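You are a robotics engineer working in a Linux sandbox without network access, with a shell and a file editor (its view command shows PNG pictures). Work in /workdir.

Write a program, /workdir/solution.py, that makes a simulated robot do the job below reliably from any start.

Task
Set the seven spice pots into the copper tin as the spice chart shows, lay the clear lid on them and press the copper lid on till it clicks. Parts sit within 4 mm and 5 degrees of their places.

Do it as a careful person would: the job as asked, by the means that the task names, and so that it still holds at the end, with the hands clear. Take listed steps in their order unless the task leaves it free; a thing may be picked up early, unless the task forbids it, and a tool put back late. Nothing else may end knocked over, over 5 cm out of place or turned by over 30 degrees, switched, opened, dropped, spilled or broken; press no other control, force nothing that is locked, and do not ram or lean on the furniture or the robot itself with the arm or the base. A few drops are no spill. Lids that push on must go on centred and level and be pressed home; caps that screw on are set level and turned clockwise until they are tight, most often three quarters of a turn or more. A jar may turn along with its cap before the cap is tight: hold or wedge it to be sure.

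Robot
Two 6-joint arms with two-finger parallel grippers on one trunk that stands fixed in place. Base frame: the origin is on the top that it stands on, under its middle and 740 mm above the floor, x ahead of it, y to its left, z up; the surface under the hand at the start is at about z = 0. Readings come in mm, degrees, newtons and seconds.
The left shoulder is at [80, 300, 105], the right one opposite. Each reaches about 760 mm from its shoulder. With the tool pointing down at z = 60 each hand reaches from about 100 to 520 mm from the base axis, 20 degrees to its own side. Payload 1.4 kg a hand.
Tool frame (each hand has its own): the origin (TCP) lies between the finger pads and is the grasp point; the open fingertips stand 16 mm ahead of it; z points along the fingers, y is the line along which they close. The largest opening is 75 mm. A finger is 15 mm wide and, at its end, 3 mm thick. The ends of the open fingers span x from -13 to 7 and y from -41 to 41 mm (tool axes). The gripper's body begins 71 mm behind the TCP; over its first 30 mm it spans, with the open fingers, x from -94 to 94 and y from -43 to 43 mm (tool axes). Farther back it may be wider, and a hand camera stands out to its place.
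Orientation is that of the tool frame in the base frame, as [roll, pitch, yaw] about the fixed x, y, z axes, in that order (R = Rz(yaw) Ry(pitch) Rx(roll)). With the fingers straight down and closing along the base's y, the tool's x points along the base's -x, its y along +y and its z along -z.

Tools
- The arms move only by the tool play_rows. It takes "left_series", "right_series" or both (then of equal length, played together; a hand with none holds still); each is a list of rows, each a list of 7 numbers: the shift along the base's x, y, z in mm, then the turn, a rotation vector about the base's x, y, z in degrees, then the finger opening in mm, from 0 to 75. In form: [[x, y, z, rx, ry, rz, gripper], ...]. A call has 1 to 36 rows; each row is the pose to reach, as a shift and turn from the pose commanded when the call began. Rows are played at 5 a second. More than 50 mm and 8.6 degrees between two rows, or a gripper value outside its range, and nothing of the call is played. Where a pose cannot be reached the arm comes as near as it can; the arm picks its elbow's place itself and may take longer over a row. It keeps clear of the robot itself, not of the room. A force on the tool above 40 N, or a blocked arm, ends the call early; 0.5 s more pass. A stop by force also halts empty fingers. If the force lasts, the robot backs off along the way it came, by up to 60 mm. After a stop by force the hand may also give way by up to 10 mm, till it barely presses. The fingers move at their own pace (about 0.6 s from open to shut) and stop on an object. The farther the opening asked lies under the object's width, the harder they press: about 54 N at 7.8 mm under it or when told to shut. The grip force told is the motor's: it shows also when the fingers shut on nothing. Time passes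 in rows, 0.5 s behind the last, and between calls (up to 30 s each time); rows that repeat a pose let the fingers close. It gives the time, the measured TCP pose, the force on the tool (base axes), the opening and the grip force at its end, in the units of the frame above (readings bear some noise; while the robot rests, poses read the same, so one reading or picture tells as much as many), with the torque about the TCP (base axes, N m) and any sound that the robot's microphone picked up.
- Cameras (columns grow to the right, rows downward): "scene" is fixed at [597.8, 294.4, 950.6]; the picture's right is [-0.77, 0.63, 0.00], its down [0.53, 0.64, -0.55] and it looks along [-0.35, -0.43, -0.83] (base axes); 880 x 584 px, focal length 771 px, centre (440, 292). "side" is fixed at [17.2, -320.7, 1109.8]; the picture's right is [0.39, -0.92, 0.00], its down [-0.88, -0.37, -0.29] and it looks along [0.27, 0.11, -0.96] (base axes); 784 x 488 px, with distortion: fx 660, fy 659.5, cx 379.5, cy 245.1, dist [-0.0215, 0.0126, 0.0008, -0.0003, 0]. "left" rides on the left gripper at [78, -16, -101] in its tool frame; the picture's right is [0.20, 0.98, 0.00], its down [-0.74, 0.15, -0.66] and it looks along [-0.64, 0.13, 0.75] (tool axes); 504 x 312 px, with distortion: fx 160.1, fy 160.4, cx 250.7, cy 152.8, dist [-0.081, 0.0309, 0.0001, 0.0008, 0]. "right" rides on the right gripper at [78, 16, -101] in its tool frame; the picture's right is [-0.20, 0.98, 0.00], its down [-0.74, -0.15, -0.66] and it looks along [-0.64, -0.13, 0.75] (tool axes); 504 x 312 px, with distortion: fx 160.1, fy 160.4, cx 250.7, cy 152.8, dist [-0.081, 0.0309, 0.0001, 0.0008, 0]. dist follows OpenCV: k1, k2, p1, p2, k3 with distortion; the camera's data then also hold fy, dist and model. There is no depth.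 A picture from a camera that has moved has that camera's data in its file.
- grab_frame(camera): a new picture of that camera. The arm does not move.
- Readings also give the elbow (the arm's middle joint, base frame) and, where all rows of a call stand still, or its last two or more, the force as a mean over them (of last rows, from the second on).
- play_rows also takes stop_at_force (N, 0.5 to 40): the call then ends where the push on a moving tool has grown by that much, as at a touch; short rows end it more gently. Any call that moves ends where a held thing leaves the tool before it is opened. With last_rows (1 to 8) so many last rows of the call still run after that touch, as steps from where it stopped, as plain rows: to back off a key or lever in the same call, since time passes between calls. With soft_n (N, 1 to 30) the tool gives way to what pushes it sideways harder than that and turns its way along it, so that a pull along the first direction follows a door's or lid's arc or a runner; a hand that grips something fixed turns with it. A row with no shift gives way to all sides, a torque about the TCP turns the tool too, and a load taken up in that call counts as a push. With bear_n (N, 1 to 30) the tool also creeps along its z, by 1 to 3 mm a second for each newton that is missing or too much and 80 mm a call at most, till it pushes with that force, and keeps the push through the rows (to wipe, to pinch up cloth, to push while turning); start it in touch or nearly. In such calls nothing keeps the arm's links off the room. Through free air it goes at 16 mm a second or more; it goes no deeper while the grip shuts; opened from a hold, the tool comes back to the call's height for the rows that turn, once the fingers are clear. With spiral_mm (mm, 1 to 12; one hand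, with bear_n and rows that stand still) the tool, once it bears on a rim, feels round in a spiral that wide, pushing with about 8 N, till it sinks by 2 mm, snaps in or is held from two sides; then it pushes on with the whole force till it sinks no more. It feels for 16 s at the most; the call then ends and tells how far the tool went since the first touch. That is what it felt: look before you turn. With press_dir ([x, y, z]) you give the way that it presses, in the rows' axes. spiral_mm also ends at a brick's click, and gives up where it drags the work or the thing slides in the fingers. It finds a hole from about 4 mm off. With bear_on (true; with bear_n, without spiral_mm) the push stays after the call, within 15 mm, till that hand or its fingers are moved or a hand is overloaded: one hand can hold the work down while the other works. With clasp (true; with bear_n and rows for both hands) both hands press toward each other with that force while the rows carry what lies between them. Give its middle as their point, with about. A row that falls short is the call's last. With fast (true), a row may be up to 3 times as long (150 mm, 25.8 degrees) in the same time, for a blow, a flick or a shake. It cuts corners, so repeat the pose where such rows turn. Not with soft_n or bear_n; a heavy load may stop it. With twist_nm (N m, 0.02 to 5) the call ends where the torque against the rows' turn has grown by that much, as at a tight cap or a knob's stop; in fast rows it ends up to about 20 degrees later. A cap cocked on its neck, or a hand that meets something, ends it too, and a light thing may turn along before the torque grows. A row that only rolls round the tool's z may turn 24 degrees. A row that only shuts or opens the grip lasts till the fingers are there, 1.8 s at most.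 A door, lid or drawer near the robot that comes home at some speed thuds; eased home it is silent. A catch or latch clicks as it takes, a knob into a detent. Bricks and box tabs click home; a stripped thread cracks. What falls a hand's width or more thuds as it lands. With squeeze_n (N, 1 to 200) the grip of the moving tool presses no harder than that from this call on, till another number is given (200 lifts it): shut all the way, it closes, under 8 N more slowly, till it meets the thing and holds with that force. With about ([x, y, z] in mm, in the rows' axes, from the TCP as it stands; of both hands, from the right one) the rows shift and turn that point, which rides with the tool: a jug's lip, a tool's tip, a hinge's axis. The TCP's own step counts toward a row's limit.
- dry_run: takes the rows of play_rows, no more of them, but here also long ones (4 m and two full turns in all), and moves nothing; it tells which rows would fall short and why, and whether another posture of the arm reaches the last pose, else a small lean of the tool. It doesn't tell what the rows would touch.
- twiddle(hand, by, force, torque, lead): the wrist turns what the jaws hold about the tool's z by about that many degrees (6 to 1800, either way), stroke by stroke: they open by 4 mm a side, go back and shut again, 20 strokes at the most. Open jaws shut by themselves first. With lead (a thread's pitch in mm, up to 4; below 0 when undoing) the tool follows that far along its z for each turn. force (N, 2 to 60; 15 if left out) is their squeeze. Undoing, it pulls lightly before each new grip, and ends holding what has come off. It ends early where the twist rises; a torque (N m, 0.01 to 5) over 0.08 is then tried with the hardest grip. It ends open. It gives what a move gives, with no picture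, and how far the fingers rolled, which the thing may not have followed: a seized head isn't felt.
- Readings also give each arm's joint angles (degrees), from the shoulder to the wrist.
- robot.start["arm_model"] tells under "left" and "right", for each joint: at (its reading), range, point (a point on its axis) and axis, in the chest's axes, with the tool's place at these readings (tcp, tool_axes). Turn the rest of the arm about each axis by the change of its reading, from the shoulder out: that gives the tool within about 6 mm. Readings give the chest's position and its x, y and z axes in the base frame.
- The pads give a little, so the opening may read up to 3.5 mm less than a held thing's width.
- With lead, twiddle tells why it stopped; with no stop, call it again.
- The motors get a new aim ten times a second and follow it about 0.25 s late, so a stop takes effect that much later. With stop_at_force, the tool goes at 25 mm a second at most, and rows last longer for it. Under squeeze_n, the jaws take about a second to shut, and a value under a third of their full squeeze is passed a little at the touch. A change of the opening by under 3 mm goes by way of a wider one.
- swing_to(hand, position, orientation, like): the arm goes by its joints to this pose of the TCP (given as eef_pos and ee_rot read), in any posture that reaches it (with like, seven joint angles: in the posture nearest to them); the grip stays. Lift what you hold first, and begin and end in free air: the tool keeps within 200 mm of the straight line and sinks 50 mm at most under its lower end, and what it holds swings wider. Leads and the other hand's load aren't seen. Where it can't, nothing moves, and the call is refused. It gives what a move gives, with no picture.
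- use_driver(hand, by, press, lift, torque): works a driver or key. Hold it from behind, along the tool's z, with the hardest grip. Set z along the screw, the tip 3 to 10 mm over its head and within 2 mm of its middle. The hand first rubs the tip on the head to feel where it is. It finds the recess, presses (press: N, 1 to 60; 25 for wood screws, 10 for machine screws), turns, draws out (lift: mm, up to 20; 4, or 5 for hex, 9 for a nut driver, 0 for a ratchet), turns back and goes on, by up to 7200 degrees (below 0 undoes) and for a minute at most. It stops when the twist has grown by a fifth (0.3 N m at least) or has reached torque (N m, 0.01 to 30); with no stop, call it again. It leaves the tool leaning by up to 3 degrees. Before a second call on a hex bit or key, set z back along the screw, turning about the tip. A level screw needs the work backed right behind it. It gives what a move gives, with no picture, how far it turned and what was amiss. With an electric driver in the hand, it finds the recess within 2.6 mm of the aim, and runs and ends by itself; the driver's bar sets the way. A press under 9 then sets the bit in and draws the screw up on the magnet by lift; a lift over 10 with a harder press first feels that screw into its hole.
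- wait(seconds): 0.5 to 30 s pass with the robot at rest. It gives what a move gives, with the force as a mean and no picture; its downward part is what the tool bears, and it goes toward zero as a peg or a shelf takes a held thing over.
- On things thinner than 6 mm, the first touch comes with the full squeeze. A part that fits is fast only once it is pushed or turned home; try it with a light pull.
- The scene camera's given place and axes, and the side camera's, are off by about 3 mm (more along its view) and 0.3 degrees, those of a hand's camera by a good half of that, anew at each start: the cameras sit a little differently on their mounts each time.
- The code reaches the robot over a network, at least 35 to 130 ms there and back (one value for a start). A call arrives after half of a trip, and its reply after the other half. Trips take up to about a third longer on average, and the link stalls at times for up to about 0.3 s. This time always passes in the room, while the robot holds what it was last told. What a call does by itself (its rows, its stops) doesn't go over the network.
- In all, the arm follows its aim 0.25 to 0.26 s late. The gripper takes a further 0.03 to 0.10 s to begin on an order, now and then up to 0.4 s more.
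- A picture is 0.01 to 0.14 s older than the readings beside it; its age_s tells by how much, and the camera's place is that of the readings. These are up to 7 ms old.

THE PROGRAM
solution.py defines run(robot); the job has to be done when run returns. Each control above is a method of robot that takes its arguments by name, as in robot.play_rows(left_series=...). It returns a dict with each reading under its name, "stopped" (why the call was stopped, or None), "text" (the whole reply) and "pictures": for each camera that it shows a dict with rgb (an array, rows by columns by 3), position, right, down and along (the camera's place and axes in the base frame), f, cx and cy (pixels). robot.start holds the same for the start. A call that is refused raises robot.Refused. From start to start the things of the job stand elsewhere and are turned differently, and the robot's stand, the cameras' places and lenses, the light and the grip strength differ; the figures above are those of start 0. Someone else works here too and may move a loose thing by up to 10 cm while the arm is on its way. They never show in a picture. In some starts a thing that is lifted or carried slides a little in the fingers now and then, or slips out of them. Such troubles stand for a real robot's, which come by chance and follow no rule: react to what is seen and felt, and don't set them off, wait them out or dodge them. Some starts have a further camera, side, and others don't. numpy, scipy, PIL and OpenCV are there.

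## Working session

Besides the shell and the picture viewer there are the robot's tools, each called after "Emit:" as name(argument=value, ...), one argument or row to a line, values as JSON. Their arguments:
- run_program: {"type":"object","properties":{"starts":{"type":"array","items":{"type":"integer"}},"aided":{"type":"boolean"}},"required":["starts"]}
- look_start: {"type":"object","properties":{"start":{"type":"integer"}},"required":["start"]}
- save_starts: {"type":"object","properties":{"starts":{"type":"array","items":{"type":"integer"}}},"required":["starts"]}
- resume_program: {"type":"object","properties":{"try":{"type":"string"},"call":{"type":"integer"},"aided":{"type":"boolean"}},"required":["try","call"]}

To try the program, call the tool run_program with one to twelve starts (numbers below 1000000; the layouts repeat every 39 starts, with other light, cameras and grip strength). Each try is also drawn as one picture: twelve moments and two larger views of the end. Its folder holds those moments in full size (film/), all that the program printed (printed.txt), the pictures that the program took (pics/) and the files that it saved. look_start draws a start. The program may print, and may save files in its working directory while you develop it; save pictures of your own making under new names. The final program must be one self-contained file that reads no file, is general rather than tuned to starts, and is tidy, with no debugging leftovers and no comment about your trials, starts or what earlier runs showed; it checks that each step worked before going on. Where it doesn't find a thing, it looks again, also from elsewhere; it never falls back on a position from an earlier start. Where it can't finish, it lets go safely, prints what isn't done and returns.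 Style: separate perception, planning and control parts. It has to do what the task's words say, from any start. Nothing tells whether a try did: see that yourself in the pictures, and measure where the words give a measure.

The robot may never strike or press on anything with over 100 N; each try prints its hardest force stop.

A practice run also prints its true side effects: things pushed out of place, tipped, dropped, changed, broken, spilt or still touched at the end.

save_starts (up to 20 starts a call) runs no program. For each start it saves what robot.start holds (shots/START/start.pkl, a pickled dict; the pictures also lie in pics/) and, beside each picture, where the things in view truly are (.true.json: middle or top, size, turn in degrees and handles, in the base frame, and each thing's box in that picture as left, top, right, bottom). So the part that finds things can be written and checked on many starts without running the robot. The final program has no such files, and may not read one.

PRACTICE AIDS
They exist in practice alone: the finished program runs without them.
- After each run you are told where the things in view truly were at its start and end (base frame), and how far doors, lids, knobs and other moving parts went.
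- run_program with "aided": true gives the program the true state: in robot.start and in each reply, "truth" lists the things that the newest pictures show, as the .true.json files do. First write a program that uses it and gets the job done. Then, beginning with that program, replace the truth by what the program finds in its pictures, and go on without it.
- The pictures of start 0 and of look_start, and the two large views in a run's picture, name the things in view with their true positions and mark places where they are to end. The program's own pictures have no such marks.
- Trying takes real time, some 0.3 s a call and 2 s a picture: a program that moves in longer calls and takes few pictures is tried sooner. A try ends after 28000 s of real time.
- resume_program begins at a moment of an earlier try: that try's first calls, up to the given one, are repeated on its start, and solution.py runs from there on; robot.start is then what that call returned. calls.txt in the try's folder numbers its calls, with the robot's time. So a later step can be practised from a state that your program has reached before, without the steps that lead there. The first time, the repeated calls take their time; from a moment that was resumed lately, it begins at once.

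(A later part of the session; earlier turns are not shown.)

View /workdir/pics/c.png

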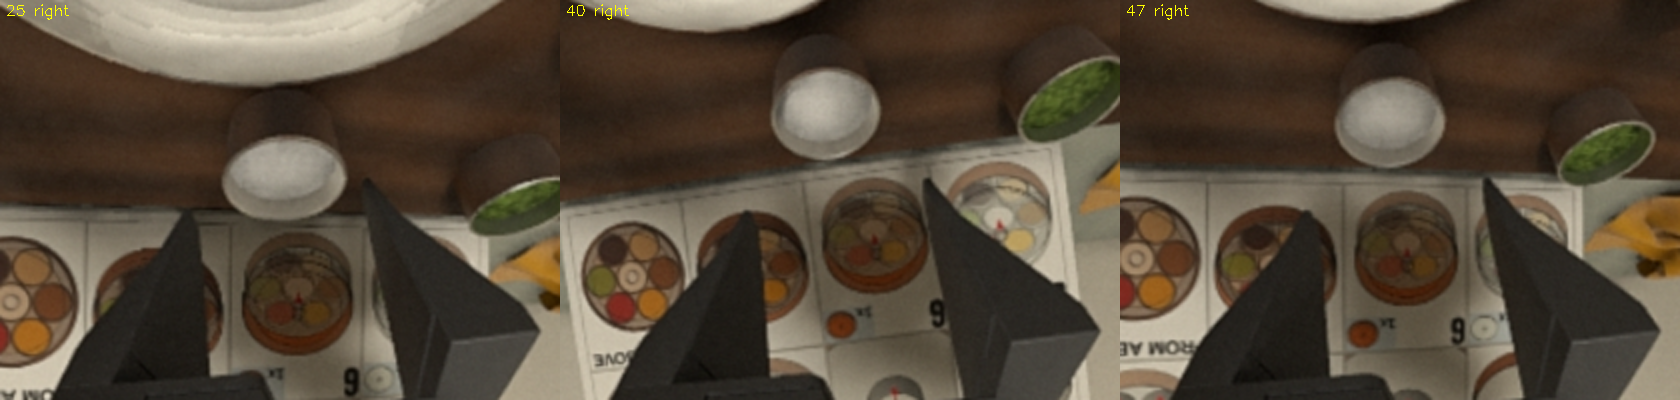

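```bash
cd /workdir/dev && wc -l p?.py && cat p0.py p1.py
```

```text
   316 p0.py
   816 p1.py
   473 p2.py
    85 p3.py
   382 p4.py
  2072 total
"""Fill the masala dabba: seven pots as on the chart, the clear lid, the copper lid.

Every part is round and of known size, so its rim gives its pose in a picture. One Kalman
filter holds the poses of the parts together with the errors of the arms and the cameras,
and the hands are steered by that estimate.

Lengths are in mm and angles in radians, unless a name or a docstring says degrees. Poses are
4 x 4 matrices. A part's frame lies in the middle of its top rim, z up. The hand frame is the
tool frame turned over: z points from the fingertips to the wrist, x away from the camera.
"""
from dataclasses import dataclass

import cv2
import numpy as np
from scipy import ndimage
from scipy.spatial.transform import Rotation

# ======================================================================================
# The job
# ======================================================================================

RIDGE, FALL, RISE = 0, 1, -1  # how the brightness runs, going outward across a contour
RED, BLUE = 0, 2


@dataclass(frozen=True)
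class Shape:
    radius: float
    hole: float  # radius inside which one can see through
    height: float  # from the foot to the top rim
    knob: float  # height of the knob over the top rim
    channel: int  # colour channel in which the contours show best
    contours: tuple  # (radius, depth under the top rim, kind)
    swatch: tuple  # (inner radius, outer radius, depth) of the patch that shows the colour


POT_SHAPE = Shape(27.8, 0.0, 36.0, 0.0, BLUE, ((27.2, 1.0, RIDGE),), (2.0, 13.0, 4.0))
TIN_SHAPE = Shape(90.0, 88.5, 46.0, 0.0, BLUE, ((90.0, 0.0, FALL),), (83.0, 86.0, 0.0))
CLEAR_SHAPE = Shape(85.5, 80.0, 4.0, 13.0, BLUE, ((79.8, 0.5, RISE), (85.4, 0.5, FALL)),
                    (82.0, 83.0, 0.0))
COPPER_SHAPE = Shape(93.5, 74.0, 26.5, 16.5, RED, ((73.8, 0.0, RISE), (93.5, 0.3, FALL)),
                     (80.0, 88.0, 0.0))
KNOB_RADIUS = 11.0

TIN, CLEAR_LID, COPPER_LID = "tin", "clear lid", "copper lid"

# The spice chart: the pots in the order of its steps, each with its bearing from the middle
# of the tin (degrees from straight ahead, to the left). Salt stands in the middle.
CHART = {"salt": None, "fennel": -90, "chilli": -30, "turmeric": 30,
         "cumin": 90, "dry mango": 150, "mustard": -150}
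RING_RADIUS = 58.2

SHAPES = {TIN: TIN_SHAPE, COPPER_LID: COPPER_SHAPE, CLEAR_LID: CLEAR_SHAPE,
          **{name: POT_SHAPE for name in CHART}}

# Colours as (log red/green, log green/blue, log green): mean and spread.
COLOURS = {
    "salt": ((0.055, 0.095, 5.10), (0.04, 0.05, 0.30)),
    "fennel": ((-0.11, 0.68, 4.50), (0.06, 0.12, 0.35)),
    "chilli": ((0.98, 0.18, 3.70), (0.12, 0.07, 0.40)),
    "turmeric": ((0.36, 1.20, 4.80), (0.06, 0.14, 0.35)),
    "cumin": ((0.32, 0.36, 3.80), (0.06, 0.07, 0.38)),
    "dry mango": ((0.17, 0.325, 4.90), (0.04, 0.05, 0.30)),
    "mustard": ((0.11, 0.09, 3.60), (0.05, 0.06, 0.33)),
    TIN: ((0.07, 0.13, 4.80), (0.06, 0.07, 0.50)),
    CLEAR_LID: ((0.07, 0.13, 5.00), (0.07, 0.08, 0.45)),
    COPPER_LID: ((0.55, 0.50, 4.45), (0.10, 0.12, 0.45)),
}

LOG_RGB_TO_COLOUR = np.array([[1, 0, 0], [-1, 1, 1], [0, -1, 0]])

PALE = "salt"  # as bright as the steel around it, so its rim shows only faintly

BOARD_TOP = 10.0
BOARD_EDGE_BAND = (100.0, 180.0)  # x within which a pot may stand across the board's near edge
TIN_FLOOR = 4.0
WORK_AREA = ((60.0, 580.0), (-700.0, 640.0))
SPARE_AREA = ((180.0, 460.0), (-390.0, 200.0))  # surely on the board
CHART_FOOT_X, CHART_LEAN = 510.0, 0.5  # the chart leans back from this line, mm per mm
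SIDES = {"right": -1, "left": 1}

# ======================================================================================
# Geometry
# ======================================================================================


def pose(position=(0, 0, 0), rotation=None):
    result = np.tile(np.eye(4), (*np.shape(position)[:-1], 1, 1))
    result[..., :3, 3] = position
    if rotation is not None:
        result[..., :3, :3] = rotation
    return result


def turn(vectors):
    matrices = Rotation.from_rotvec(np.reshape(vectors, (-1, 3))).as_matrix()
    return matrices.reshape(*np.shape(vectors), 3)


def turn_between(start, end):
    """Rotation vector that takes one pose's axes to the other's."""
    change = end[..., :3, :3] @ np.swapaxes(start[..., :3, :3], -1, -2)
    return Rotation.from_matrix(change).as_rotvec()


def twist_between(start, end):
    return np.r_[end[:3, 3] - start[:3, 3], turn_between(start, end)]


def facing(heading, lean=0.0):
    """Axes that face along a heading, their -z leaning forward (both in degrees)."""
    return turn([0, 0, np.radians(heading)]) @ turn([0, -np.radians(lean), 0])


def nudged(frames, twists):
    """Poses shifted, and turned about their own origins, by 6-vectors."""
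    return pose(frames[..., :3, 3] + twists[..., :3], turn(twists[..., 3:]) @ frames[..., :3, :3])


def raised(frames, height):
    result = np.array(frames)
    result[..., 2, 3] += height
    return result


def transform(frames, points):
    return points @ np.swapaxes(frames[..., :3, :3], -1, -2) + frames[..., None, :3, 3]


def unit(vectors):
    return vectors / np.linalg.norm(vectors, axis=-1, keepdims=True)


def skew(vectors):
    return np.cross(np.eye(3), vectors[..., None, :])


def wrap(angle):
    return (angle + np.pi) % (2 * np.pi) - np.pi


def spokes(count):
    angles = np.arange(count) * 2 * np.pi / count
    return np.stack([np.cos(angles), np.sin(angles), np.zeros(count)], 1)


def rim_frame(states):
    """Frames of round parts from their states (x, y, z, tilt toward x, tilt toward y)."""
    states = np.asarray(states, float)
    return pose(states[..., :3], turn(states[..., [4, 3, 3]] * [-1, 1, 0]))


def rim_state(frame):
    axis = frame[:3, 2]
    sine = np.linalg.norm(axis[:2]) + 1e-12
    return np.r_[frame[:3, 3], axis[:2] / sine * np.arctan2(sine, axis[2])]


def tilt_degrees(frame):
    return np.degrees(np.arccos(np.clip(frame[2, 2], -1, 1)))


def level_gap(a, b):
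    """Distance between two poses, seen from above."""
    return np.linalg.norm(a[:2, 3] - b[:2, 3])


def distance_to_part(points, shape, frame):
    local = (points - frame[:3, 3]) @ frame[:3, :3]
    radial = np.hypot(local[..., 0], local[..., 1])

    def distance(beside, over):
        return np.where(over > 0, np.hypot(beside.clip(0), over), np.maximum(beside, over))

    beside = radial - shape.radius
    if shape is TIN_SHAPE:
        beside = np.maximum(beside, shape.hole - radial)
    result = distance(beside, np.maximum(local[..., 2], -shape.height - local[..., 2]))
    if shape.knob:
        result = np.minimum(result, distance(radial - KNOB_RADIUS, local[..., 2] - shape.knob))
    return result


def middle_height(axes):
    """How high the middle of a pot with this axis is over its lowest point."""
    return (POT_SHAPE.radius * np.hypot(axes[..., 0], axes[..., 1])
            + POT_SHAPE.height / 2 * np.abs(axes[..., 2]))


# ======================================================================================
# The robot's build
# ======================================================================================

TOOL_TO_HAND = np.diag([-1.0, 1.0, -1.0])
JOINTS = [0, 1, 3, 4, 5, 6]  # the third of the seven reported joints is fixed
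WIDE_OPEN = 75.0
FINGERTIP = np.array([-2.0, 0.0, -16.0])  # middle of the fingers' ends
FINGER_BACK = -7.0
FINGER_SECTIONS = np.array([(-16, 3.5, 2.5), (12, 28, 7.5), (52, 70, 26), (66, 94, 26)], float)
# Edges of the right hand's open fingers that its camera sees against the background.
FINGER_OUTLINE = np.array([
    ((-7, 40.3, -11), (-7, 44.0, 10)), ((-7, 45.2, 14), (-7, 59.3, 48)),
    ((0, 59.0, 64.8), (25, 59.0, 64.8)), ((56, 40.4, 38), (8, 37.1, -10)),
    ((-7, -43.5, 9), (-7, -39.8, -11)), ((-7, -53.2, 34), (-7, -44.8, 14)),
    ((8, -36.8, -10), (56, -40.7, 38))])
PALM = np.array([(x, y, z) for x in (-8, 43, 94) for y in (-50, 0, 50) for z in (62, 100)], float)
CAMERA_BOX = np.array([(x, y, z) for x in (-96, -68) for y in (-30, 0, 30) for z in (86, 118)],
                      float)


def mirrored(side, points):
    """Points of the right hand, carried over to the hand on this side."""
    return points * [1, -SIDES[side], 1]


def finger_points(opening, heights, sign):
    """Corners of one finger's cross-sections. FINGER_SECTIONS holds (z, front x, thickness)."""
    levels, fronts, thicknesses = FINGER_SECTIONS.T
    return np.array([(x, sign * (opening / 2 + y), z) for z in heights
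                     for x in (FINGER_BACK, np.interp(z, levels, fronts))
                     for y in (0, np.interp(z, levels, thicknesses))])


class Kinematics:
    """One arm: a turntable, three parallel hinges, a side hinge and a roll."""

    UPRIGHT = np.radians([0, 0, 90, 90, 90, 0])
    MOTOR_OFFSET, MOTOR_RADIUS = 62.0, 40.0  # the side hinge's motor stands out from the wrist

    def __init__(self, start, side):
        model = start["arm_model"][side]
        chest = np.array(start["chest position"])
        self.limits = np.radians(model["range"])[JOINTS]
        self._angles = np.radians(model["at"])[JOINTS]
        self._points = np.array(model["point"])[JOINTS] + chest
        self._axes = unit(np.array(model["axis"])[JOINTS])
        self._tcp = np.array(model["tcp"]) + chest
        tcp, axes, points = self.forward(self.UPRIGHT)
        wrist = points[5] + axes[5] * ((points[4] - points[5]) @ axes[5])
        self.base = points[0, :2]
        self._wrist = wrist - tcp
        self._signs = np.sign([axes[0, 2], axes[4, 0], axes[5, 2]])
        chain = np.array([p[0] - self.base[0] + 1j * p[2] for p in (*points[1:4], wrist)])
        self._shoulder = chain[0]
        self._links = np.diff(chain)

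    def forward(self, angles):
        """The TCP's position, the joints' axes and a point on each."""
        turns = np.moveaxis(turn(self._axes * (angles - self._angles)[..., None]), -3, 0)
        rotation, shift, axes, points = np.eye(3) + np.zeros_like(turns[0]), 0.0, [], []
        for axis, point, change in zip(self._axes, self._points, turns):
            axes.append(rotation @ axis)
            points.append(rotation @ point + shift)
            rotation = rotation @ change
            shift = points[-1] - rotation @ point
        return rotation @ self._tcp + shift, np.stack(axes, -2), np.stack(points, -2)

    def inverse(self, hands):
        """For hand poses: the joint angles, the degrees of room to their limits, and the places
        of the shoulder, the elbow and the wrist's motor."""
        rotations = hands[..., :3, :3]
        wrist = hands[..., :3, 3] + rotations @ self._wrist
        outward = (wrist[..., 0] - self.base[0]) + 1j * (wrist[..., 1] - self.base[1])
        azimuth = np.angle(outward)
        cos, sin = np.cos(azimuth), np.sin(azimuth)
        ahead = cos[..., None] * rotations[..., 0, :] + sin[..., None] * rotations[..., 1, :]
        across = cos[..., None] * rotations[..., 1, :] - sin[..., None] * rotations[..., 0, :]
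        pitch = np.arctan2(ahead[..., 2], rotations[..., 2, 2])
        sway = -np.arcsin(np.clip(across[..., 2], -1, 1))
        roll = np.arctan2(across[..., 0], across[..., 1])
        upper, fore, last = self._links
        wrist = np.abs(outward) + 1j * wrist[..., 2] - self._shoulder
        reach = wrist - last * np.exp(-1j * pitch)
        cosine = (np.abs(reach) ** 2 - abs(upper) ** 2 - abs(fore) ** 2) / (2 * abs(upper * fore))
        bend = np.arccos(np.clip(cosine, -1, 1))
        rise = np.angle(reach) + np.angle(abs(upper) + abs(fore) * np.exp(1j * bend))
        shoulder = np.angle(upper) - rise
        elbow = bend - np.angle(upper / fore)
        angles = self.UPRIGHT + np.stack(
            [self._signs[0] * azimuth, shoulder, elbow, pitch - shoulder - elbow,
             self._signs[1] * sway, self._signs[2] * roll], -1)
        room = np.minimum(angles - self.limits[:, 0], self.limits[:, 1] - angles).min(-1)
        room = np.minimum(np.degrees(room), (np.degrees(bend) - 15) / 2)
        places = self._shoulder + np.array([0 * wrist, abs(upper) * np.exp(1j * rise),
                                            wrist + self.MOTOR_OFFSET * np.exp(-1j * pitch)])
        return angles, room, np.stack(
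            [self.base[0] + cos * places.real, self.base[1] + sin * places.real, places.imag], -1)

    def eased(self, hands):
        """The poses, leaning forward where the last hinge would come near its end."""
        angles = self.inverse(hands)[0]
        excess = np.maximum(angles[:, 3:4] - self.limits[3, 1] + 0.1, 0)
        axes = self.forward(angles)[1][:, 3]
        return nudged(hands, np.c_[0 * axes, -excess * axes])


class Readings:
    """The newest reply of the robot that holds readings."""

    def __init__(self, reply):
        self.reply = reply

    def hand(self, side):
        tool = Rotation.from_euler("xyz", self.reply[side + "_ee_rot"], degrees=True)
        return pose(self.reply[side + "_eef_pos"], tool.as_matrix() @ TOOL_TO_HAND)

    def angles(self, side):
        return np.radians(self.reply[side + "_joint angles"])[JOINTS]

    def opening(self, side):
        return self.reply[side + "_gripper_width"]

    def force(self, side):
        return np.array(self.reply[side + "_ft_force"])


# ======================================================================================
# Perception: rims in one picture
# ======================================================================================


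class View:
    """A picture with its lens. Points are given together with the camera's pose."""

    def __init__(self, picture):
        self.rgb = picture["rgb"].astype(np.float32)
        axes = np.stack([picture[key] for key in ("right", "down", "along")], 1)
        self.nominal = pose(picture["position"], Rotation.from_matrix(axes).as_matrix())
        self.focal = np.array([picture["f"], picture.get("fy", picture["f"])])
        self.centre = np.array([picture["cx"], picture["cy"]]) - 0.5
        self.distortion = picture.get("dist", np.zeros(5))
        self.free = np.zeros(self.rgb.shape[:2], np.float32)
        self.free[3:-3, 3:-3] = 1
        self.plain = {c: np.ascontiguousarray(self.rgb[..., c]) for c in (RED, BLUE)}
        self.smooth = {c: np.log(cv2.GaussianBlur(layer, (0, 0), 0.7) + 12)
                       for c, layer in self.plain.items()}

    def project(self, camera, points):
        local = (points - camera[:3, 3]) @ camera[:3, :3]
        depth = np.maximum(local[..., 2], 0.35 * np.hypot(local[..., 0], local[..., 1]) + 1e-6)
        x, y = local[..., 0] / depth, local[..., 1] / depth
        k1, k2, p1, p2, k3 = self.distortion
        r2 = x * x + y * y
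        gain = 1 + r2 * (k1 + r2 * (k2 + r2 * k3)) + 2 * (p1 * y + p2 * x)
        return np.stack([x * gain + p2 * r2, y * gain + p1 * r2], -1) * self.focal + self.centre

    def hide(self, camera, corners):
< truncated lines 355-835 >
...:
            readings = nudged(hands, -self._error(side, self.arms[side].inverse(readings)[0]))
        return readings

    def camera_in_hand(self, side):
        """A hand camera's pose in the hand frame, and the matrix from the belief to its twist."""
        key = (side, "mount")
        return nudged(self._seats[side], self.belief[key]), self.belief.select(key)

    def camera(self, name, view):
        """A camera's pose in the base frame, and the matrix from the belief to its twist."""
        if name not in SIDES:
            return (nudged(view.nominal, self.belief[name, "mount"]),
                    self.belief.select((name, "mount")))
        hand = self.hand(name)
        local, mount = self.camera_in_hand(name)
        lever = np.eye(6)
        lever[:3, 3:] = -skew(hand[:3, :3] @ local[:3, 3])
        effects = self._effects(name, self.readings.angles(name))
        arm = lever @ sum(effect @ self.belief.select(key) for key, effect in effects.items())
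        return hand @ local, arm + np.kron(np.eye(2), hand[:3, :3]) @ mount


def apparent_motion(state, eye):
    """Matrix from a camera's twist to the change that this seems to make in a part's state."""
    tilt = np.linalg.norm(state[3:]) + 1e-9
    toward = state[3:] / tilt
    stretch = tilt / np.tan(tilt)
    across = toward[::-1] * [-1, 1]
    result = np.zeros((5, 6))
    result[:3, :3] = -np.eye(3)
    result[:3, 3:] = skew(state[:3] - eye)
    result[3:, 3:5] = [[0, -1], [1, 0]] + (stretch - 1) * np.outer(across, toward)
    result[3:, 5] = -tilt * across
    return result


class Scene:
    """The parts as last seen. A held part is kept in the frame of the hand that holds it."""

    CREEP = np.array([0.12, 0.12, 0.02, 2e-4, 2e-4])  # of a standing part between pictures
    SHOVE = np.array([3.0, 3.0, 0.5, 0.004, 0.004])  # of a standing part that was touched
    HELD_CREEP = np.array([0.15, 0.05, 0.15, 0.003, 0.001])
    SLIP = np.array([2.5, 0.5, 2.5, 0.08, 0.02])
    FLAT = np.array([0.3, 0.002, 0.002])  # height and tilts of a part that stands flat
    VIEW_DOUBT = np.array([0, 0, 2.5, 0.02, 0.02])  # what a camera's own error adds to these
    SURPRISE = 24.0

    def __init__(self, robot, readings, arms):
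        self.robot, self.readings = robot, readings
        self.fixed_cameras = [name for name in robot.start["pictures"] if name not in SIDES]
        self.belief = Belief()
        self.calibration = Calibration(self.belief, readings, arms, robot.start["pictures"])
        for name in SHAPES:
            self.belief.reset(name, 0, np.ones(5))
        self.known = set()
        self.confirmed = set()  # seen from near by
        self.covered = set()  # may be hidden by a lid, and so never count as lost
        self.holder = {}
        self.toppled = {}  # the pots that do not stand on their feet, with their finders
        self.last_seen = {name: [] for name in SHAPES}
        self._recent_views = []
        self._settled = set()
        self._misses = dict.fromkeys(SHAPES, 0)

    # ---- what is known

    def frame(self, name):
        frame = rim_frame(self.belief[name])
        if name in self.holder:
            return self.calibration.hand(self.holder[name]) @ frame
        return self.toppled[name].frame if name in self.toppled else frame

    def grip(self, name):
        """The pose of the hand in the frame of the part that it holds."""
        return np.linalg.inv(rim_frame(self.belief[name]))

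    def missing(self):
        return [name for name in SHAPES if name not in self.known]

    def parts(self, but=()):
        return [(SHAPES[name], self.frame(name)) for name in SHAPES
                if name in self.known and name not in but]

    def in_tin(self):
        """The parts that stand where the tin was last seen."""
        return [name for name in SHAPES if name in self.known and name not in (TIN, *self.holder)
                and level_gap(self.frame(name), self.frame(TIN)) < TIN_SHAPE.radius]

    # ---- what the robot does to it

    def forget(self, name):
        if name in self.known:
            spot = self.frame(name)[:3, 3]
            elsewhere = [old for old in self.last_seen[name] if np.linalg.norm(old - spot) > 100]
            self.last_seen[name] = [spot, *elsewhere[:2]]
        for names in (self.known, self.confirmed, self._settled):
            names.discard(name)
        self.holder.pop(name, None)
        self.toppled.pop(name, None)
        self._misses[name] = 0

    def attach(self, name, side):
        """The fingers have shut on a part, which centres it between them."""
        state = rim_state(np.linalg.inv(self.calibration.hand(side)) @ self.frame(name))
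        centred = state if name in self.toppled else state * [1, 0, 1, 1, 0]
        self.belief.reset(name, centred, [0.8, 0.4, 0.8, 0.015, 0.01])
        self.holder[name] = side
        self._settled.discard(name)
        self.calibration.note_load_change(side)

    def touch(self, name):
        """The fingers may have shifted a part and its neighbours."""
        for other in self.known:
            reach = SHAPES[name].radius + SHAPES[other].radius + 10
            if level_gap(self.frame(name), self.frame(other)) < reach:
                self.belief.loosen(other, self.SHOVE * (0.7 if other == name else 0.3))

    def detach(self, name):
        """The fingers have let go of a part. It settles level, unless it was toppled."""
        self.touch(name)
        level = rim_state(self.frame(name)) * [1, 1, 1, 0, 0]
        self.belief.reset(name, level, [1.2, 1.2, 2.5, 0.015, 0.015])
        self.calibration.note_load_change(self.holder.pop(name))
        if self.toppled.pop(name, None):
            self.forget(name)

    # ---- looking

    def look(self, camera):
        """Take a picture and learn from it. Gives the names of the parts seen."""
        return self.study(camera, self.robot.grab_frame(camera=camera)["pictures"][camera])

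    def study(self, camera, picture):
        view = View(picture)
        if camera in SIDES:
            self.calibration.note_motion(camera)
            self._hide_gripper(camera, view)
        for name in self.known:
            self.belief.loosen(name, self.HELD_CREEP if name in self.holder else self.CREEP)
        held = [name for name, side in self.holder.items() if side == camera]
        standing = self.known - set(self.holder) - set(self.toppled)
        largest_first = sorted(standing, key=lambda name: np.linalg.norm(
            self.belief[name][:3] - view.nominal[:3, 3]) / SHAPES[name].radius)
        before = {name: self.belief[name] for name in SHAPES}
        tin_last = bool(self.covered) and TIN in self.known
        seen = {name for name in held + largest_first
                if not (name == TIN and tin_last) and self._track(name, camera, view)}
        if tin_last and (self._follow_contents(before, seen) or self._track(TIN, camera, view)):
            seen.add(TIN)
        if len(seen.intersection(self.in_tin())) >= 2:
            self._misses[TIN] = 0
        seen |= self._discover(camera, view)
        for name in CHART:
            if name in self.confirmed and name not in self._settled and name not in self.holder:
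                self._settle(name)
        if camera in SIDES:
            newest = view, self.calibration.camera(camera, view)[0]
            self._recent_views = [*self._recent_views[-3:], newest]
            for name in set(self.toppled) - set(self.holder):
                if self.toppled[name].follow(*newest):
                    seen.add(name)
                else:
                    self.forget(name)
        return seen

    def find_body(self, name, spot, least_score):
        """Search the last views for a pot near a spot by its outline. Gives whether it is there."""
        body = BodyFinder(name, self.parts(but=[name]), self._recent_views, spot)
        found = body.score > least_score
        if found or name in self.toppled:
            self.forget(name)
        if found:
            self.known.add(name)
            self.belief.reset(name, rim_state(body.frame), [3, 3, 3, 0.1, 0.1])
            if tilt_degrees(body.frame) > 20:
                self.toppled[name] = body
        return found

    def _hide_gripper(self, side, view):
        camera = self.calibration.camera_in_hand(side)[0]
        view.hide(camera, PALM)
        for sign in (1, -1):
            for heights in (FINGER_SECTIONS[:2, 0], FINGER_SECTIONS[1:, 0]):
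                view.hide(camera, finger_points(self.readings.opening(side), heights, sign))

    def _finder(self, name, camera, view):
        """A finder for a part, and the matrix from the belief to the part's apparent state."""
        if name in self.holder:
            (frame, twist), blockers = self.calibration.camera_in_hand(camera), []
        else:
            (frame, twist), blockers = self.calibration.camera(camera, view), self.parts(but=[name])
        seeming = apparent_motion(self.belief[name], frame[:3, 3]) @ twist
        return RimFinder(view, frame, name, blockers), self.belief.select(name) + seeming

    def _track(self, name, camera, view):
        """Look for a part where it should be. One that is twice not there counts as lost."""
        finder, jacobian = self._finder(name, camera, view)
        guess = self.belief[name]
        in_view = finder.in_view(guess)
        if in_view < 0.35:
            return False
        inside = name in self.in_tin()
        in_doubt = inside and (TIN not in self.known or self._misses[TIN] > 0)
        near = camera in SIDES and finder.pixel_size(guess) < 2.0
        jump = self.SLIP if name in self.holder else self.SHOVE
        sighting = finder.fit(guess, self.belief.spread(jacobian) + np.diag(jump ** 2))
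        familiar = name in self.confirmed and not in_doubt
        if not (sighting and (name in self.holder or finder.has_colour(sighting.state, familiar))):
            excused = (name in self.holder or name in self.covered or in_doubt
                       or (inside and name in CHART and finder.has_colour(guess, shaded=True)))
            if near and in_view > 0.55 and not excused:
                self._misses[name] += 1
                if self._misses[name] >= 2 or name not in self.confirmed:
                    self.forget(name)
            return False
        innovation = sighting.measured - guess
        if self.belief.surprise(jacobian, innovation, sighting.noise) > self.SURPRISE:
            if sighting.support < 0.7 or sighting.visible < 0.5:
                return False
            self.belief.loosen(name, 2 * jump)
        self.belief.update(jacobian, innovation, sighting.noise)
        self._misses[name] = 0
        if near and sighting.visible > 0.55:
            self.confirmed.add(name)
        return True

    def _follow_contents(self, before, seen):
        """Move the tin as the parts in it have moved: a lid's ring could pass for its rim."""
        shifts = [self.belief[name] - before[name] for name in seen & self.covered]
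        if len(shifts) >= 3:
            self.belief[TIN] = before[TIN] + np.median(shifts, 0) * [1, 1, 1, 0, 0]
        return len(shifts) >= 3

    def _discover(self, camera, view):
        """Search the whole view for the parts whose place is not known."""
        found, candidates = set(), {}
        for name in self.missing():
            shape = SHAPES[name]
            finder = self._finder(name, camera, view)[0]
            if shape not in candidates:
                usual_height = shape.height + BOARD_TOP - 3 * (name in CHART)
                candidates[shape] = finder.candidates(usual_height)
            rings = [ring for ring in candidates[shape] if finder.pixel_size(ring) < 2.6
                     and finder.has_colour(ring, tolerance=40.0) and finder.in_view(ring) > 0.6]
            best, best_support = None, 0.62 if finder.faint else 0.75
            for ring in rings[:3]:
                for rank, (guess, spread) in enumerate(self._stances(name, ring, finder.camera)):
                    sighting = finder.fit(guess, np.diag(spread ** 2 + self.VIEW_DOUBT ** 2))
                    support = sighting.support - 0.15 * rank if sighting else 0
                    if (support > best_support and sighting.visible > 0.6
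                            and finder.has_colour(sighting.state)):
                        best, best_support = (sighting, guess, spread), support
            if best:
                self._admit(name, camera, view, *best)
                found.add(name)
        return found

    def _stances(self, name, ring, camera):
        """How a part seen as this ring may stand, as (state, spread), the likeliest way first."""

        def at_height(height):
            eye = camera[:3, 3]
            return np.r_[eye + (ring[:3] - eye) * (height - eye[2]) / (ring[2] - eye[2]), 0, 0]

        askew = (ring, np.array([5, 5, 6, 0.2, 0.12]))
        surfaces = self._surfaces(name, ring)
        if len(surfaces) > 1:
            return [askew]
        return [(at_height(surfaces[0] + SHAPES[name].height), np.r_[4, 4, self.FLAT]), askew]

    def _surfaces(self, name, state):
        """Heights of what a part at this spot may stand on."""
        if name not in CHART:
            return [BOARD_TOP]
        if TIN in self.known and level_gap(rim_frame(state), self.frame(TIN)) < TIN_SHAPE.radius:
            return [BOARD_TOP + TIN_FLOOR]
        near, far = BOARD_EDGE_BAND
        return [0.0] * int(state[0] < far) + [BOARD_TOP] * int(state[0] > near)

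    def _admit(self, name, camera, view, sighting, stance, spread):
        """Take a newly found part into the belief. What stood in the tin has moved with it."""
        contents, before = self.in_tin() if name == TIN else [], self.belief[name]
        self.belief.reset(name, np.r_[sighting.state[:2], stance[2:]], np.r_[50, 50, spread[2:]])
        self.belief.update(self._finder(name, camera, view)[1],
                           sighting.measured - self.belief[name], sighting.noise)
        for other in contents:
            shifted = self.belief[other] + (self.belief[name] - before) * [1, 1, 0, 0, 0]
            self.belief.reset(other, shifted, 1.5 * self.SHOVE)
        self.known.add(name)

    def _settle(self, name):
        """A pot that looks about level, at about the height of a surface, stands flat on it."""
        standing = self.belief.select(name)[2:]
        if tilt_degrees(self.frame(name)) > 7 or self.belief.spread(standing)[0, 0] > 2.2 ** 2:
            return
        for surface in self._surfaces(name, self.belief[name]):
            innovation = [surface + POT_SHAPE.height, 0, 0] - self.belief[name][2:]
            if abs(innovation[0]) < 4:
                if self.belief.surprise(standing, innovation, np.diag(self.FLAT ** 2)) > 9:
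                    self.belief.loosen(name, [2, 2, 3, 0.1, 0.1])
                self.belief.update(standing, innovation, np.diag(self.FLAT ** 2))
                self._settled.add(name)
```

```bash
cd /workdir/dev && sed -n 30,300p p1.py
```

```text
    def hide(self, camera, corners):
        """Mark what a convex body covers as unusable."""
        hull = cv2.convexHull(self.project(camera, corners).round().astype(np.int32))
        cv2.fillConvexPoly(self.free, hull, 0)
        cv2.polylines(self.free, [hull], True, 0, 7)

    @staticmethod
    def sample(image, pixels):
        grid = pixels.reshape(-1, pixels.shape[-2], 2).astype(np.float32)
        values = cv2.remap(image, grid, None, cv2.INTER_LINEAR, borderMode=cv2.BORDER_REPLICATE)
        return values.reshape(pixels.shape[:-1] + image.shape[2:])

    def shows(self, pixels):
        return self.sample(self.free, pixels) > 0.99

    def edge_offsets(self, channel, pixels, normals, kinds, reach, faint=False):
        """How far along each normal the contour lies (px), and whether it is there at all."""
        step, border = 0.25, 12
        offsets = np.arange(-reach / step - border, reach / step + border + 1) * step
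        profiles = self.sample(self.plain[channel],
                               pixels[:, None] + offsets[:, None] * normals[:, None])
        slope = ndimage.gaussian_filter1d(profiles, 3, axis=1, order=1) / step
        crest = -np.gradient(slope, step, axis=1)
        line = np.hypot(crest, 0.6 * slope) if faint else np.hypot(crest.clip(0), 0.4 * slope)
        response = np.where(kinds[:, None] == RIDGE, line, -kinds[:, None] * slope)
        best = response[:, border:-border].argmax(1) + border
        before, peak, after = (response[np.arange(len(best)), best + k] for k in (-1, 0, 1))
        threshold = (0.7 if faint else 1.0) * (1.0 + 0.015 * profiles.mean(1))
        found = (peak > np.maximum(before, after)) & (peak > threshold)
        fraction = (after - before) / np.maximum(2 * (2 * peak - before - after), 1e-6)
        return offsets[best] + step * np.clip(fraction, -1, 1), found


def colour_of(rgb):
    return np.log(rgb + 10) @ LOG_RGB_TO_COLOUR


def unobstructed(points, eye, blockers):
    """Which points can be seen from the eye past the given (shape, frame) parts."""
    clear = np.ones(len(points), bool)
    margin = 2.5
    for shape, frame in blockers:
        inverse = np.linalg.inv(frame)
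        local, origin = transform(inverse, points), transform(inverse, eye[None])
        slopes = (origin - local)[:, :2] / np.maximum((origin - local)[:, 2:], 1)
        radii = np.array([
            np.linalg.norm(local[:, :2] + slopes * np.maximum(level - local[:, 2:], 0), axis=1)
            for level in (0, -shape.height / 2, -shape.height)])
        blocked = (radii.min(0) < shape.radius + margin) & (
            (radii[0] > shape.hole - margin) | (radii.max(0) > shape.radius - margin))
        clear &= ~(blocked & (local[:, 2] < -4))
    return clear


def robust_step(jacobian, offsets, scale, prior_information, prior_offset):
    """Least squares that discounts outliers; gives the step and the samples' weights."""
    step = np.zeros(jacobian.shape[1])
    for _ in range(6):
        weights = 1 / (1 + ((offsets - jacobian @ step) / scale) ** 2)
        step = np.linalg.solve(jacobian.T @ (jacobian * weights[:, None]) + prior_information,
                               jacobian.T @ (weights * offsets) + prior_information @ prior_offset)
    return step, weights


@dataclass
class Sighting:
    state: np.ndarray  # the best fit
    measured: np.ndarray  # what the picture alone says
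    noise: np.ndarray  # covariance of that
    support: float  # share of the visible contour that was found
    visible: float  # share of the contour that is in view


class RimFinder:
    """Finds one part's rim in a view."""

    STEPS = np.diag([0.05, 0.05, 0.05, 1e-3, 1e-3])
    RIM_INFORMATION = 50.0  # of a whole rim, in 1/px^2: errors along a rim go together

    def __init__(self, view, camera, name, blockers=()):
        self.view, self.camera, self.name, self.blockers = view, camera, name, blockers
        self.shape, self.faint = SHAPES[name], name == PALE
        count = 48 if self.shape is POT_SHAPE else 120 // len(self.shape.contours)
        self.outward = np.tile(spokes(count), (len(self.shape.contours), 1))
        radii, depths, self.kinds = np.repeat(self.shape.contours, count, axis=0).T
        self.points = self.outward * radii[:, None] - np.outer(depths, [0, 0, 1])

    def pixels(self, states, points):
        return self.view.project(self.camera, transform(rim_frame(states), points))

    def outline(self, state):
        """The contour's pixels, their outward normals and which of them are in view."""
        pixels, ahead, out = self.pixels(state, np.stack([
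            self.points, self.points + 0.1 * np.cross([0, 0, 1], self.outward),
            self.points + 0.1 * self.outward]))
        normals = unit((ahead - pixels)[:, ::-1] * [1, -1] + 1e-12)
        normals *= np.sign(((out - pixels) * normals).sum(1))[:, None]
        clear = unobstructed(transform(rim_frame(state), self.points), self.camera[:3, 3],
                             self.blockers)
        return pixels, normals, self.view.shows(pixels) & clear

    def in_view(self, state):
        """Share of the rim that should show; none when seen at too flat an angle."""
        if unit(self.camera[:3, 3] - state[:3]) @ rim_frame(state)[:3, 2] < 0.36:
            return 0.0
        return self.outline(state)[2].mean()

    def pixel_size(self, state):
        return np.linalg.norm(self.camera[:3, 3] - state[:3]) / self.view.focal[0]

    def has_colour(self, state, shaded=False, tolerance=22.0):
        """Whether the colour tells this part from the others or, if shaded, at least fits it."""
        inner, outer, depth = self.shape.swatch
        patch = np.vstack([spokes(16) * r for r in np.linspace(inner, outer, 4)]) - [0, 0, depth]
        pixels = self.pixels(state, patch)
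        usable = self.view.shows(pixels) & unobstructed(
            transform(rim_frame(state), patch), self.camera[:3, 3], self.blockers)
        if usable.sum() < 6:
            return False
        samples = self.view.sample(self.view.rgb, pixels)[usable]
        colour = colour_of(np.median(samples, 0))
        if shaded:
            mean, spread = COLOURS[self.name]
            return (((colour - mean) / spread * [0.8, 0.7, 0.4]) ** 2).sum() < tolerance
        misfit = {name: (((colour - mean) / spread) ** 2).sum()
                  for name, (mean, spread) in COLOURS.items() if SHAPES[name] is self.shape}
        return misfit[self.name] < tolerance and min(misfit, key=misfit.get) == self.name

    def candidates(self, height):
        """States at which the picture, laid flat at that height, shows a ring of this size."""
        cell = 1.5 if self.shape is POT_SHAPE else 2.5
        x, y = np.meshgrid(*(np.arange(low - 90, high + 90, cell) for low, high in WORK_AREA))
        pixels = self.view.project(self.camera, np.stack([x, y, np.full_like(x, height)], -1))
        flat = self.view.sample(self.view.smooth[self.shape.channel], pixels)
        along_y, along_x = np.gradient(flat)
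        gradient = (along_x + 1j * along_y) * self.view.shows(pixels)
        grain = gradient ** 2 / (np.abs(gradient) ** 2 + (0.02 * cell) ** 2)
        span = np.arange(-int(self.shape.radius / cell) - 3, int(self.shape.radius / cell) + 4)
        around = (span[None] + 1j * span[:, None]) * cell
        band = sum(np.exp(-0.5 * ((np.abs(around) - contour[0]) / cell) ** 2)
                   for contour in self.shape.contours)
        kernel = band / band.sum() * np.exp(2j * np.angle(around))
        score = sum(cv2.filter2D(part(grain).astype(np.float32), -1, np.float32(part(kernel)))
                    for part in (np.real, np.imag))
        (near, far), (right, left) = WORK_AREA
        peaks = ((score == ndimage.maximum_filter(score, 15)) & (score > 0.17)
                 & (x > near) & (x < far) & (y > right) & (y < left))
        centres = np.c_[x[peaks], y[peaks]][np.argsort(-score[peaks])[:25]]
        return [np.r_[centre, height, 0, 0] for centre in centres]

    def fit(self, guess, covariance):
        """The rim near a guess, or None if it is not there."""
        prior = np.linalg.inv(covariance)
        nearest = self._refine(guess, guess, prior)
        if nearest and nearest.support > 0.9:
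            return nearest
        searched = self._refine(self._search(guess, covariance), guess, prior)
        better = searched and (not nearest or searched.support > nearest.support + 0.03)
        return searched if better else nearest

    def _refine(self, state, guess, prior):
        """Draw a state onto the contour points around it."""
        worth = self.RIM_INFORMATION * (0.12 if self.faint else 1.0) / len(self.points)
        for reach in (3.0, 2.0, 1.5):
            pixels, normals, visible = self.outline(state)
            offsets, found = self.view.edge_offsets(self.shape.channel, pixels, normals,
                                                    self.kinds, reach, self.faint)
            found &= visible
            if found.sum() < 10:
                return None
            moves = self.pixels(state + self.STEPS, self.points) - pixels
            jacobian = ((moves * normals).sum(-1).T / np.diag(self.STEPS))[found]
            step, weights = robust_step(jacobian, offsets[found], 0.35 * reach,
                                        prior / worth, guess - state)
            residuals = offsets[found] - jacobian @ step
            state = state + step
        support = (np.abs(residuals) < 0.8).sum() / visible.sum()
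        if support < 0.55:
            return None
        information = worth * jacobian.T @ (jacobian * weights[:, None])
        noise = np.linalg.inv(information + np.diag([1e-5, 1e-5, 1e-5, 0.1, 0.1]))
        measured = state + noise @ (worth * jacobian.T @ (weights * residuals))
        return Sighting(state, measured, noise, support, visible.mean())

    def _search(self, guess, covariance):
        """Random search, narrowing round by round, for the state that shows the best rim."""
        rng = np.random.default_rng(0)
        root = np.linalg.cholesky(covariance)
        whiten = np.linalg.inv(root)
        some = slice(None, None, 2)
        points, kinds = self.points[some], self.kinds[some]
        image = self.view.smooth[self.shape.channel]
        spread = np.abs(self.pixels(guess + root.T, points) - self.pixels(guess, points))
        count = int(np.clip(80 * np.median(spread.max((0, 2))) ** 2, 200, 4000))
        leaders = guess[None]
        for width, gap in ((1.2, 4.0), (0.5, 3.0), (0.25, 2.5), (0.12, 2.0), (0.06, 2.0)):
            normals, visible = (a[some] for a in self.outline(leaders[0])[1:])
            states = leaders[rng.integers(len(leaders), size=count)]
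            states = np.vstack([leaders, states + width * rng.normal(size=(count, 5)) @ root.T])
            pixels = self.pixels(states, points)
            inner, middle, outer = (self.view.sample(image, pixels + k * gap * normals)
                                    for k in (-1, 0, 1))
            ridge = (np.tanh((middle - inner) / 0.12) + np.tanh((middle - outer) / 0.12)) / 2
            if self.faint:
                ridge = np.maximum(ridge, 0.4 * np.tanh(np.abs(inner - outer) / 0.2))
            response = np.where(kinds == RIDGE, ridge, np.tanh(kinds * (inner - outer) / 0.3))
            score = (response * visible * self.view.shows(pixels)).mean(1)
            score -= 0.006 * (((states - guess) @ whiten.T) ** 2).sum(1)
            leaders = states[np.argsort(-score)[:8]]
            count = max(150, count // 3)
        return leaders[0]


# ======================================================================================
# Perception: a toppled pot
# ======================================================================================


class Glimpse:
    """What one view says about guesses at a pot's pose, whichever way up it is.

    A guess is six numbers: the pot's middle, and its axis toward the open end. The outline is
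    laid out with z along that axis and x toward the camera.
    """

    BLURS = (3.5, 2.0, 0.8)  # mm, from a coarse search to a fine one
    ENDS = ((27.8, 17.5), (26.0, -17.5))  # radius, and height over the middle
    SPICE_PATCH = spokes(6) * [7, 12, 0] + [11, 0, 18]
    SHADES = (1.0, 0.6, 0.35, 0.2)

    def __init__(self, view, camera, name, others, spot):
        self.view, self.camera = view, camera
        ring = np.vstack([spokes(20), spokes(1)])
        lines = [ring * radius + [0, 0, height] for radius, height in self.ENDS]
        lines += [np.linspace(*[(0.12 * r, sign * 0.98 * r, z) for r, z in self.ENDS], 5)
                  for sign in (1, -1)]
        self._points = np.vstack([*lines, self.SPICE_PATCH])
        stops = np.cumsum([len(line) for line in lines])
        self._starts = np.setdiff1d(np.arange(stops[-1]), stops - 1)
        middles = (self._points[self._starts] + self._points[self._starts + 1]) / 2
        self._far_half, self._end = middles[:, 0] < 0, np.sign(middles[:, 2])
        layers = np.float32(np.dstack([*self._grain(others), self._spice_likeness(name)]))
        pixel = np.linalg.norm(camera[:3, 3] - spot) / view.focal[0]
        self._layers = [cv2.GaussianBlur(layers, (0, 0), blur / pixel) for blur in self.BLURS]

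    def _grain(self, others):
        """The edges' directions as doubled angles, and where no other part explains them."""
        free = self.view.free.copy()
        for shape, frame in others:
            for radius, depth, _ in shape.contours:
                ring = transform(frame, spokes(48) * radius - [0, 0, depth])
                pixels = self.view.project(self.camera, ring).round().astype(np.int32)
                cv2.polylines(free, [pixels], True, 0, 3)
        along_y, along_x = np.gradient(self.view.smooth[BLUE])
        gradient = along_x + 1j * along_y
        grain = free * gradient ** 2 / (np.abs(gradient) ** 2 + 0.03 ** 2)
        return grain.real, grain.imag, free

    def _spice_likeness(self, name):
        colours = colour_of(cv2.GaussianBlur(self.view.rgb, (0, 0), 1))
        mean, spread = COLOURS[name]
        lit = np.exp(mean @ np.linalg.inv(LOG_RGB_TO_COLOUR)) - 10
        misfit = np.min([(((colours - colour_of(lit * shade)) / spread) ** 2).sum(-1)
                         for shade in self.SHADES], 0)
        return self.view.free * (np.exp(-misfit / 12) - 0.3)

    def judge(self, guesses, level=-1):
        """How well each guess fits, about 0 to 1, and the share of its outline that is in view."""
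        middles, axes = guesses[:, :3], guesses[:, 3:]
        sight = unit(self.camera[:3, 3] - middles)
```

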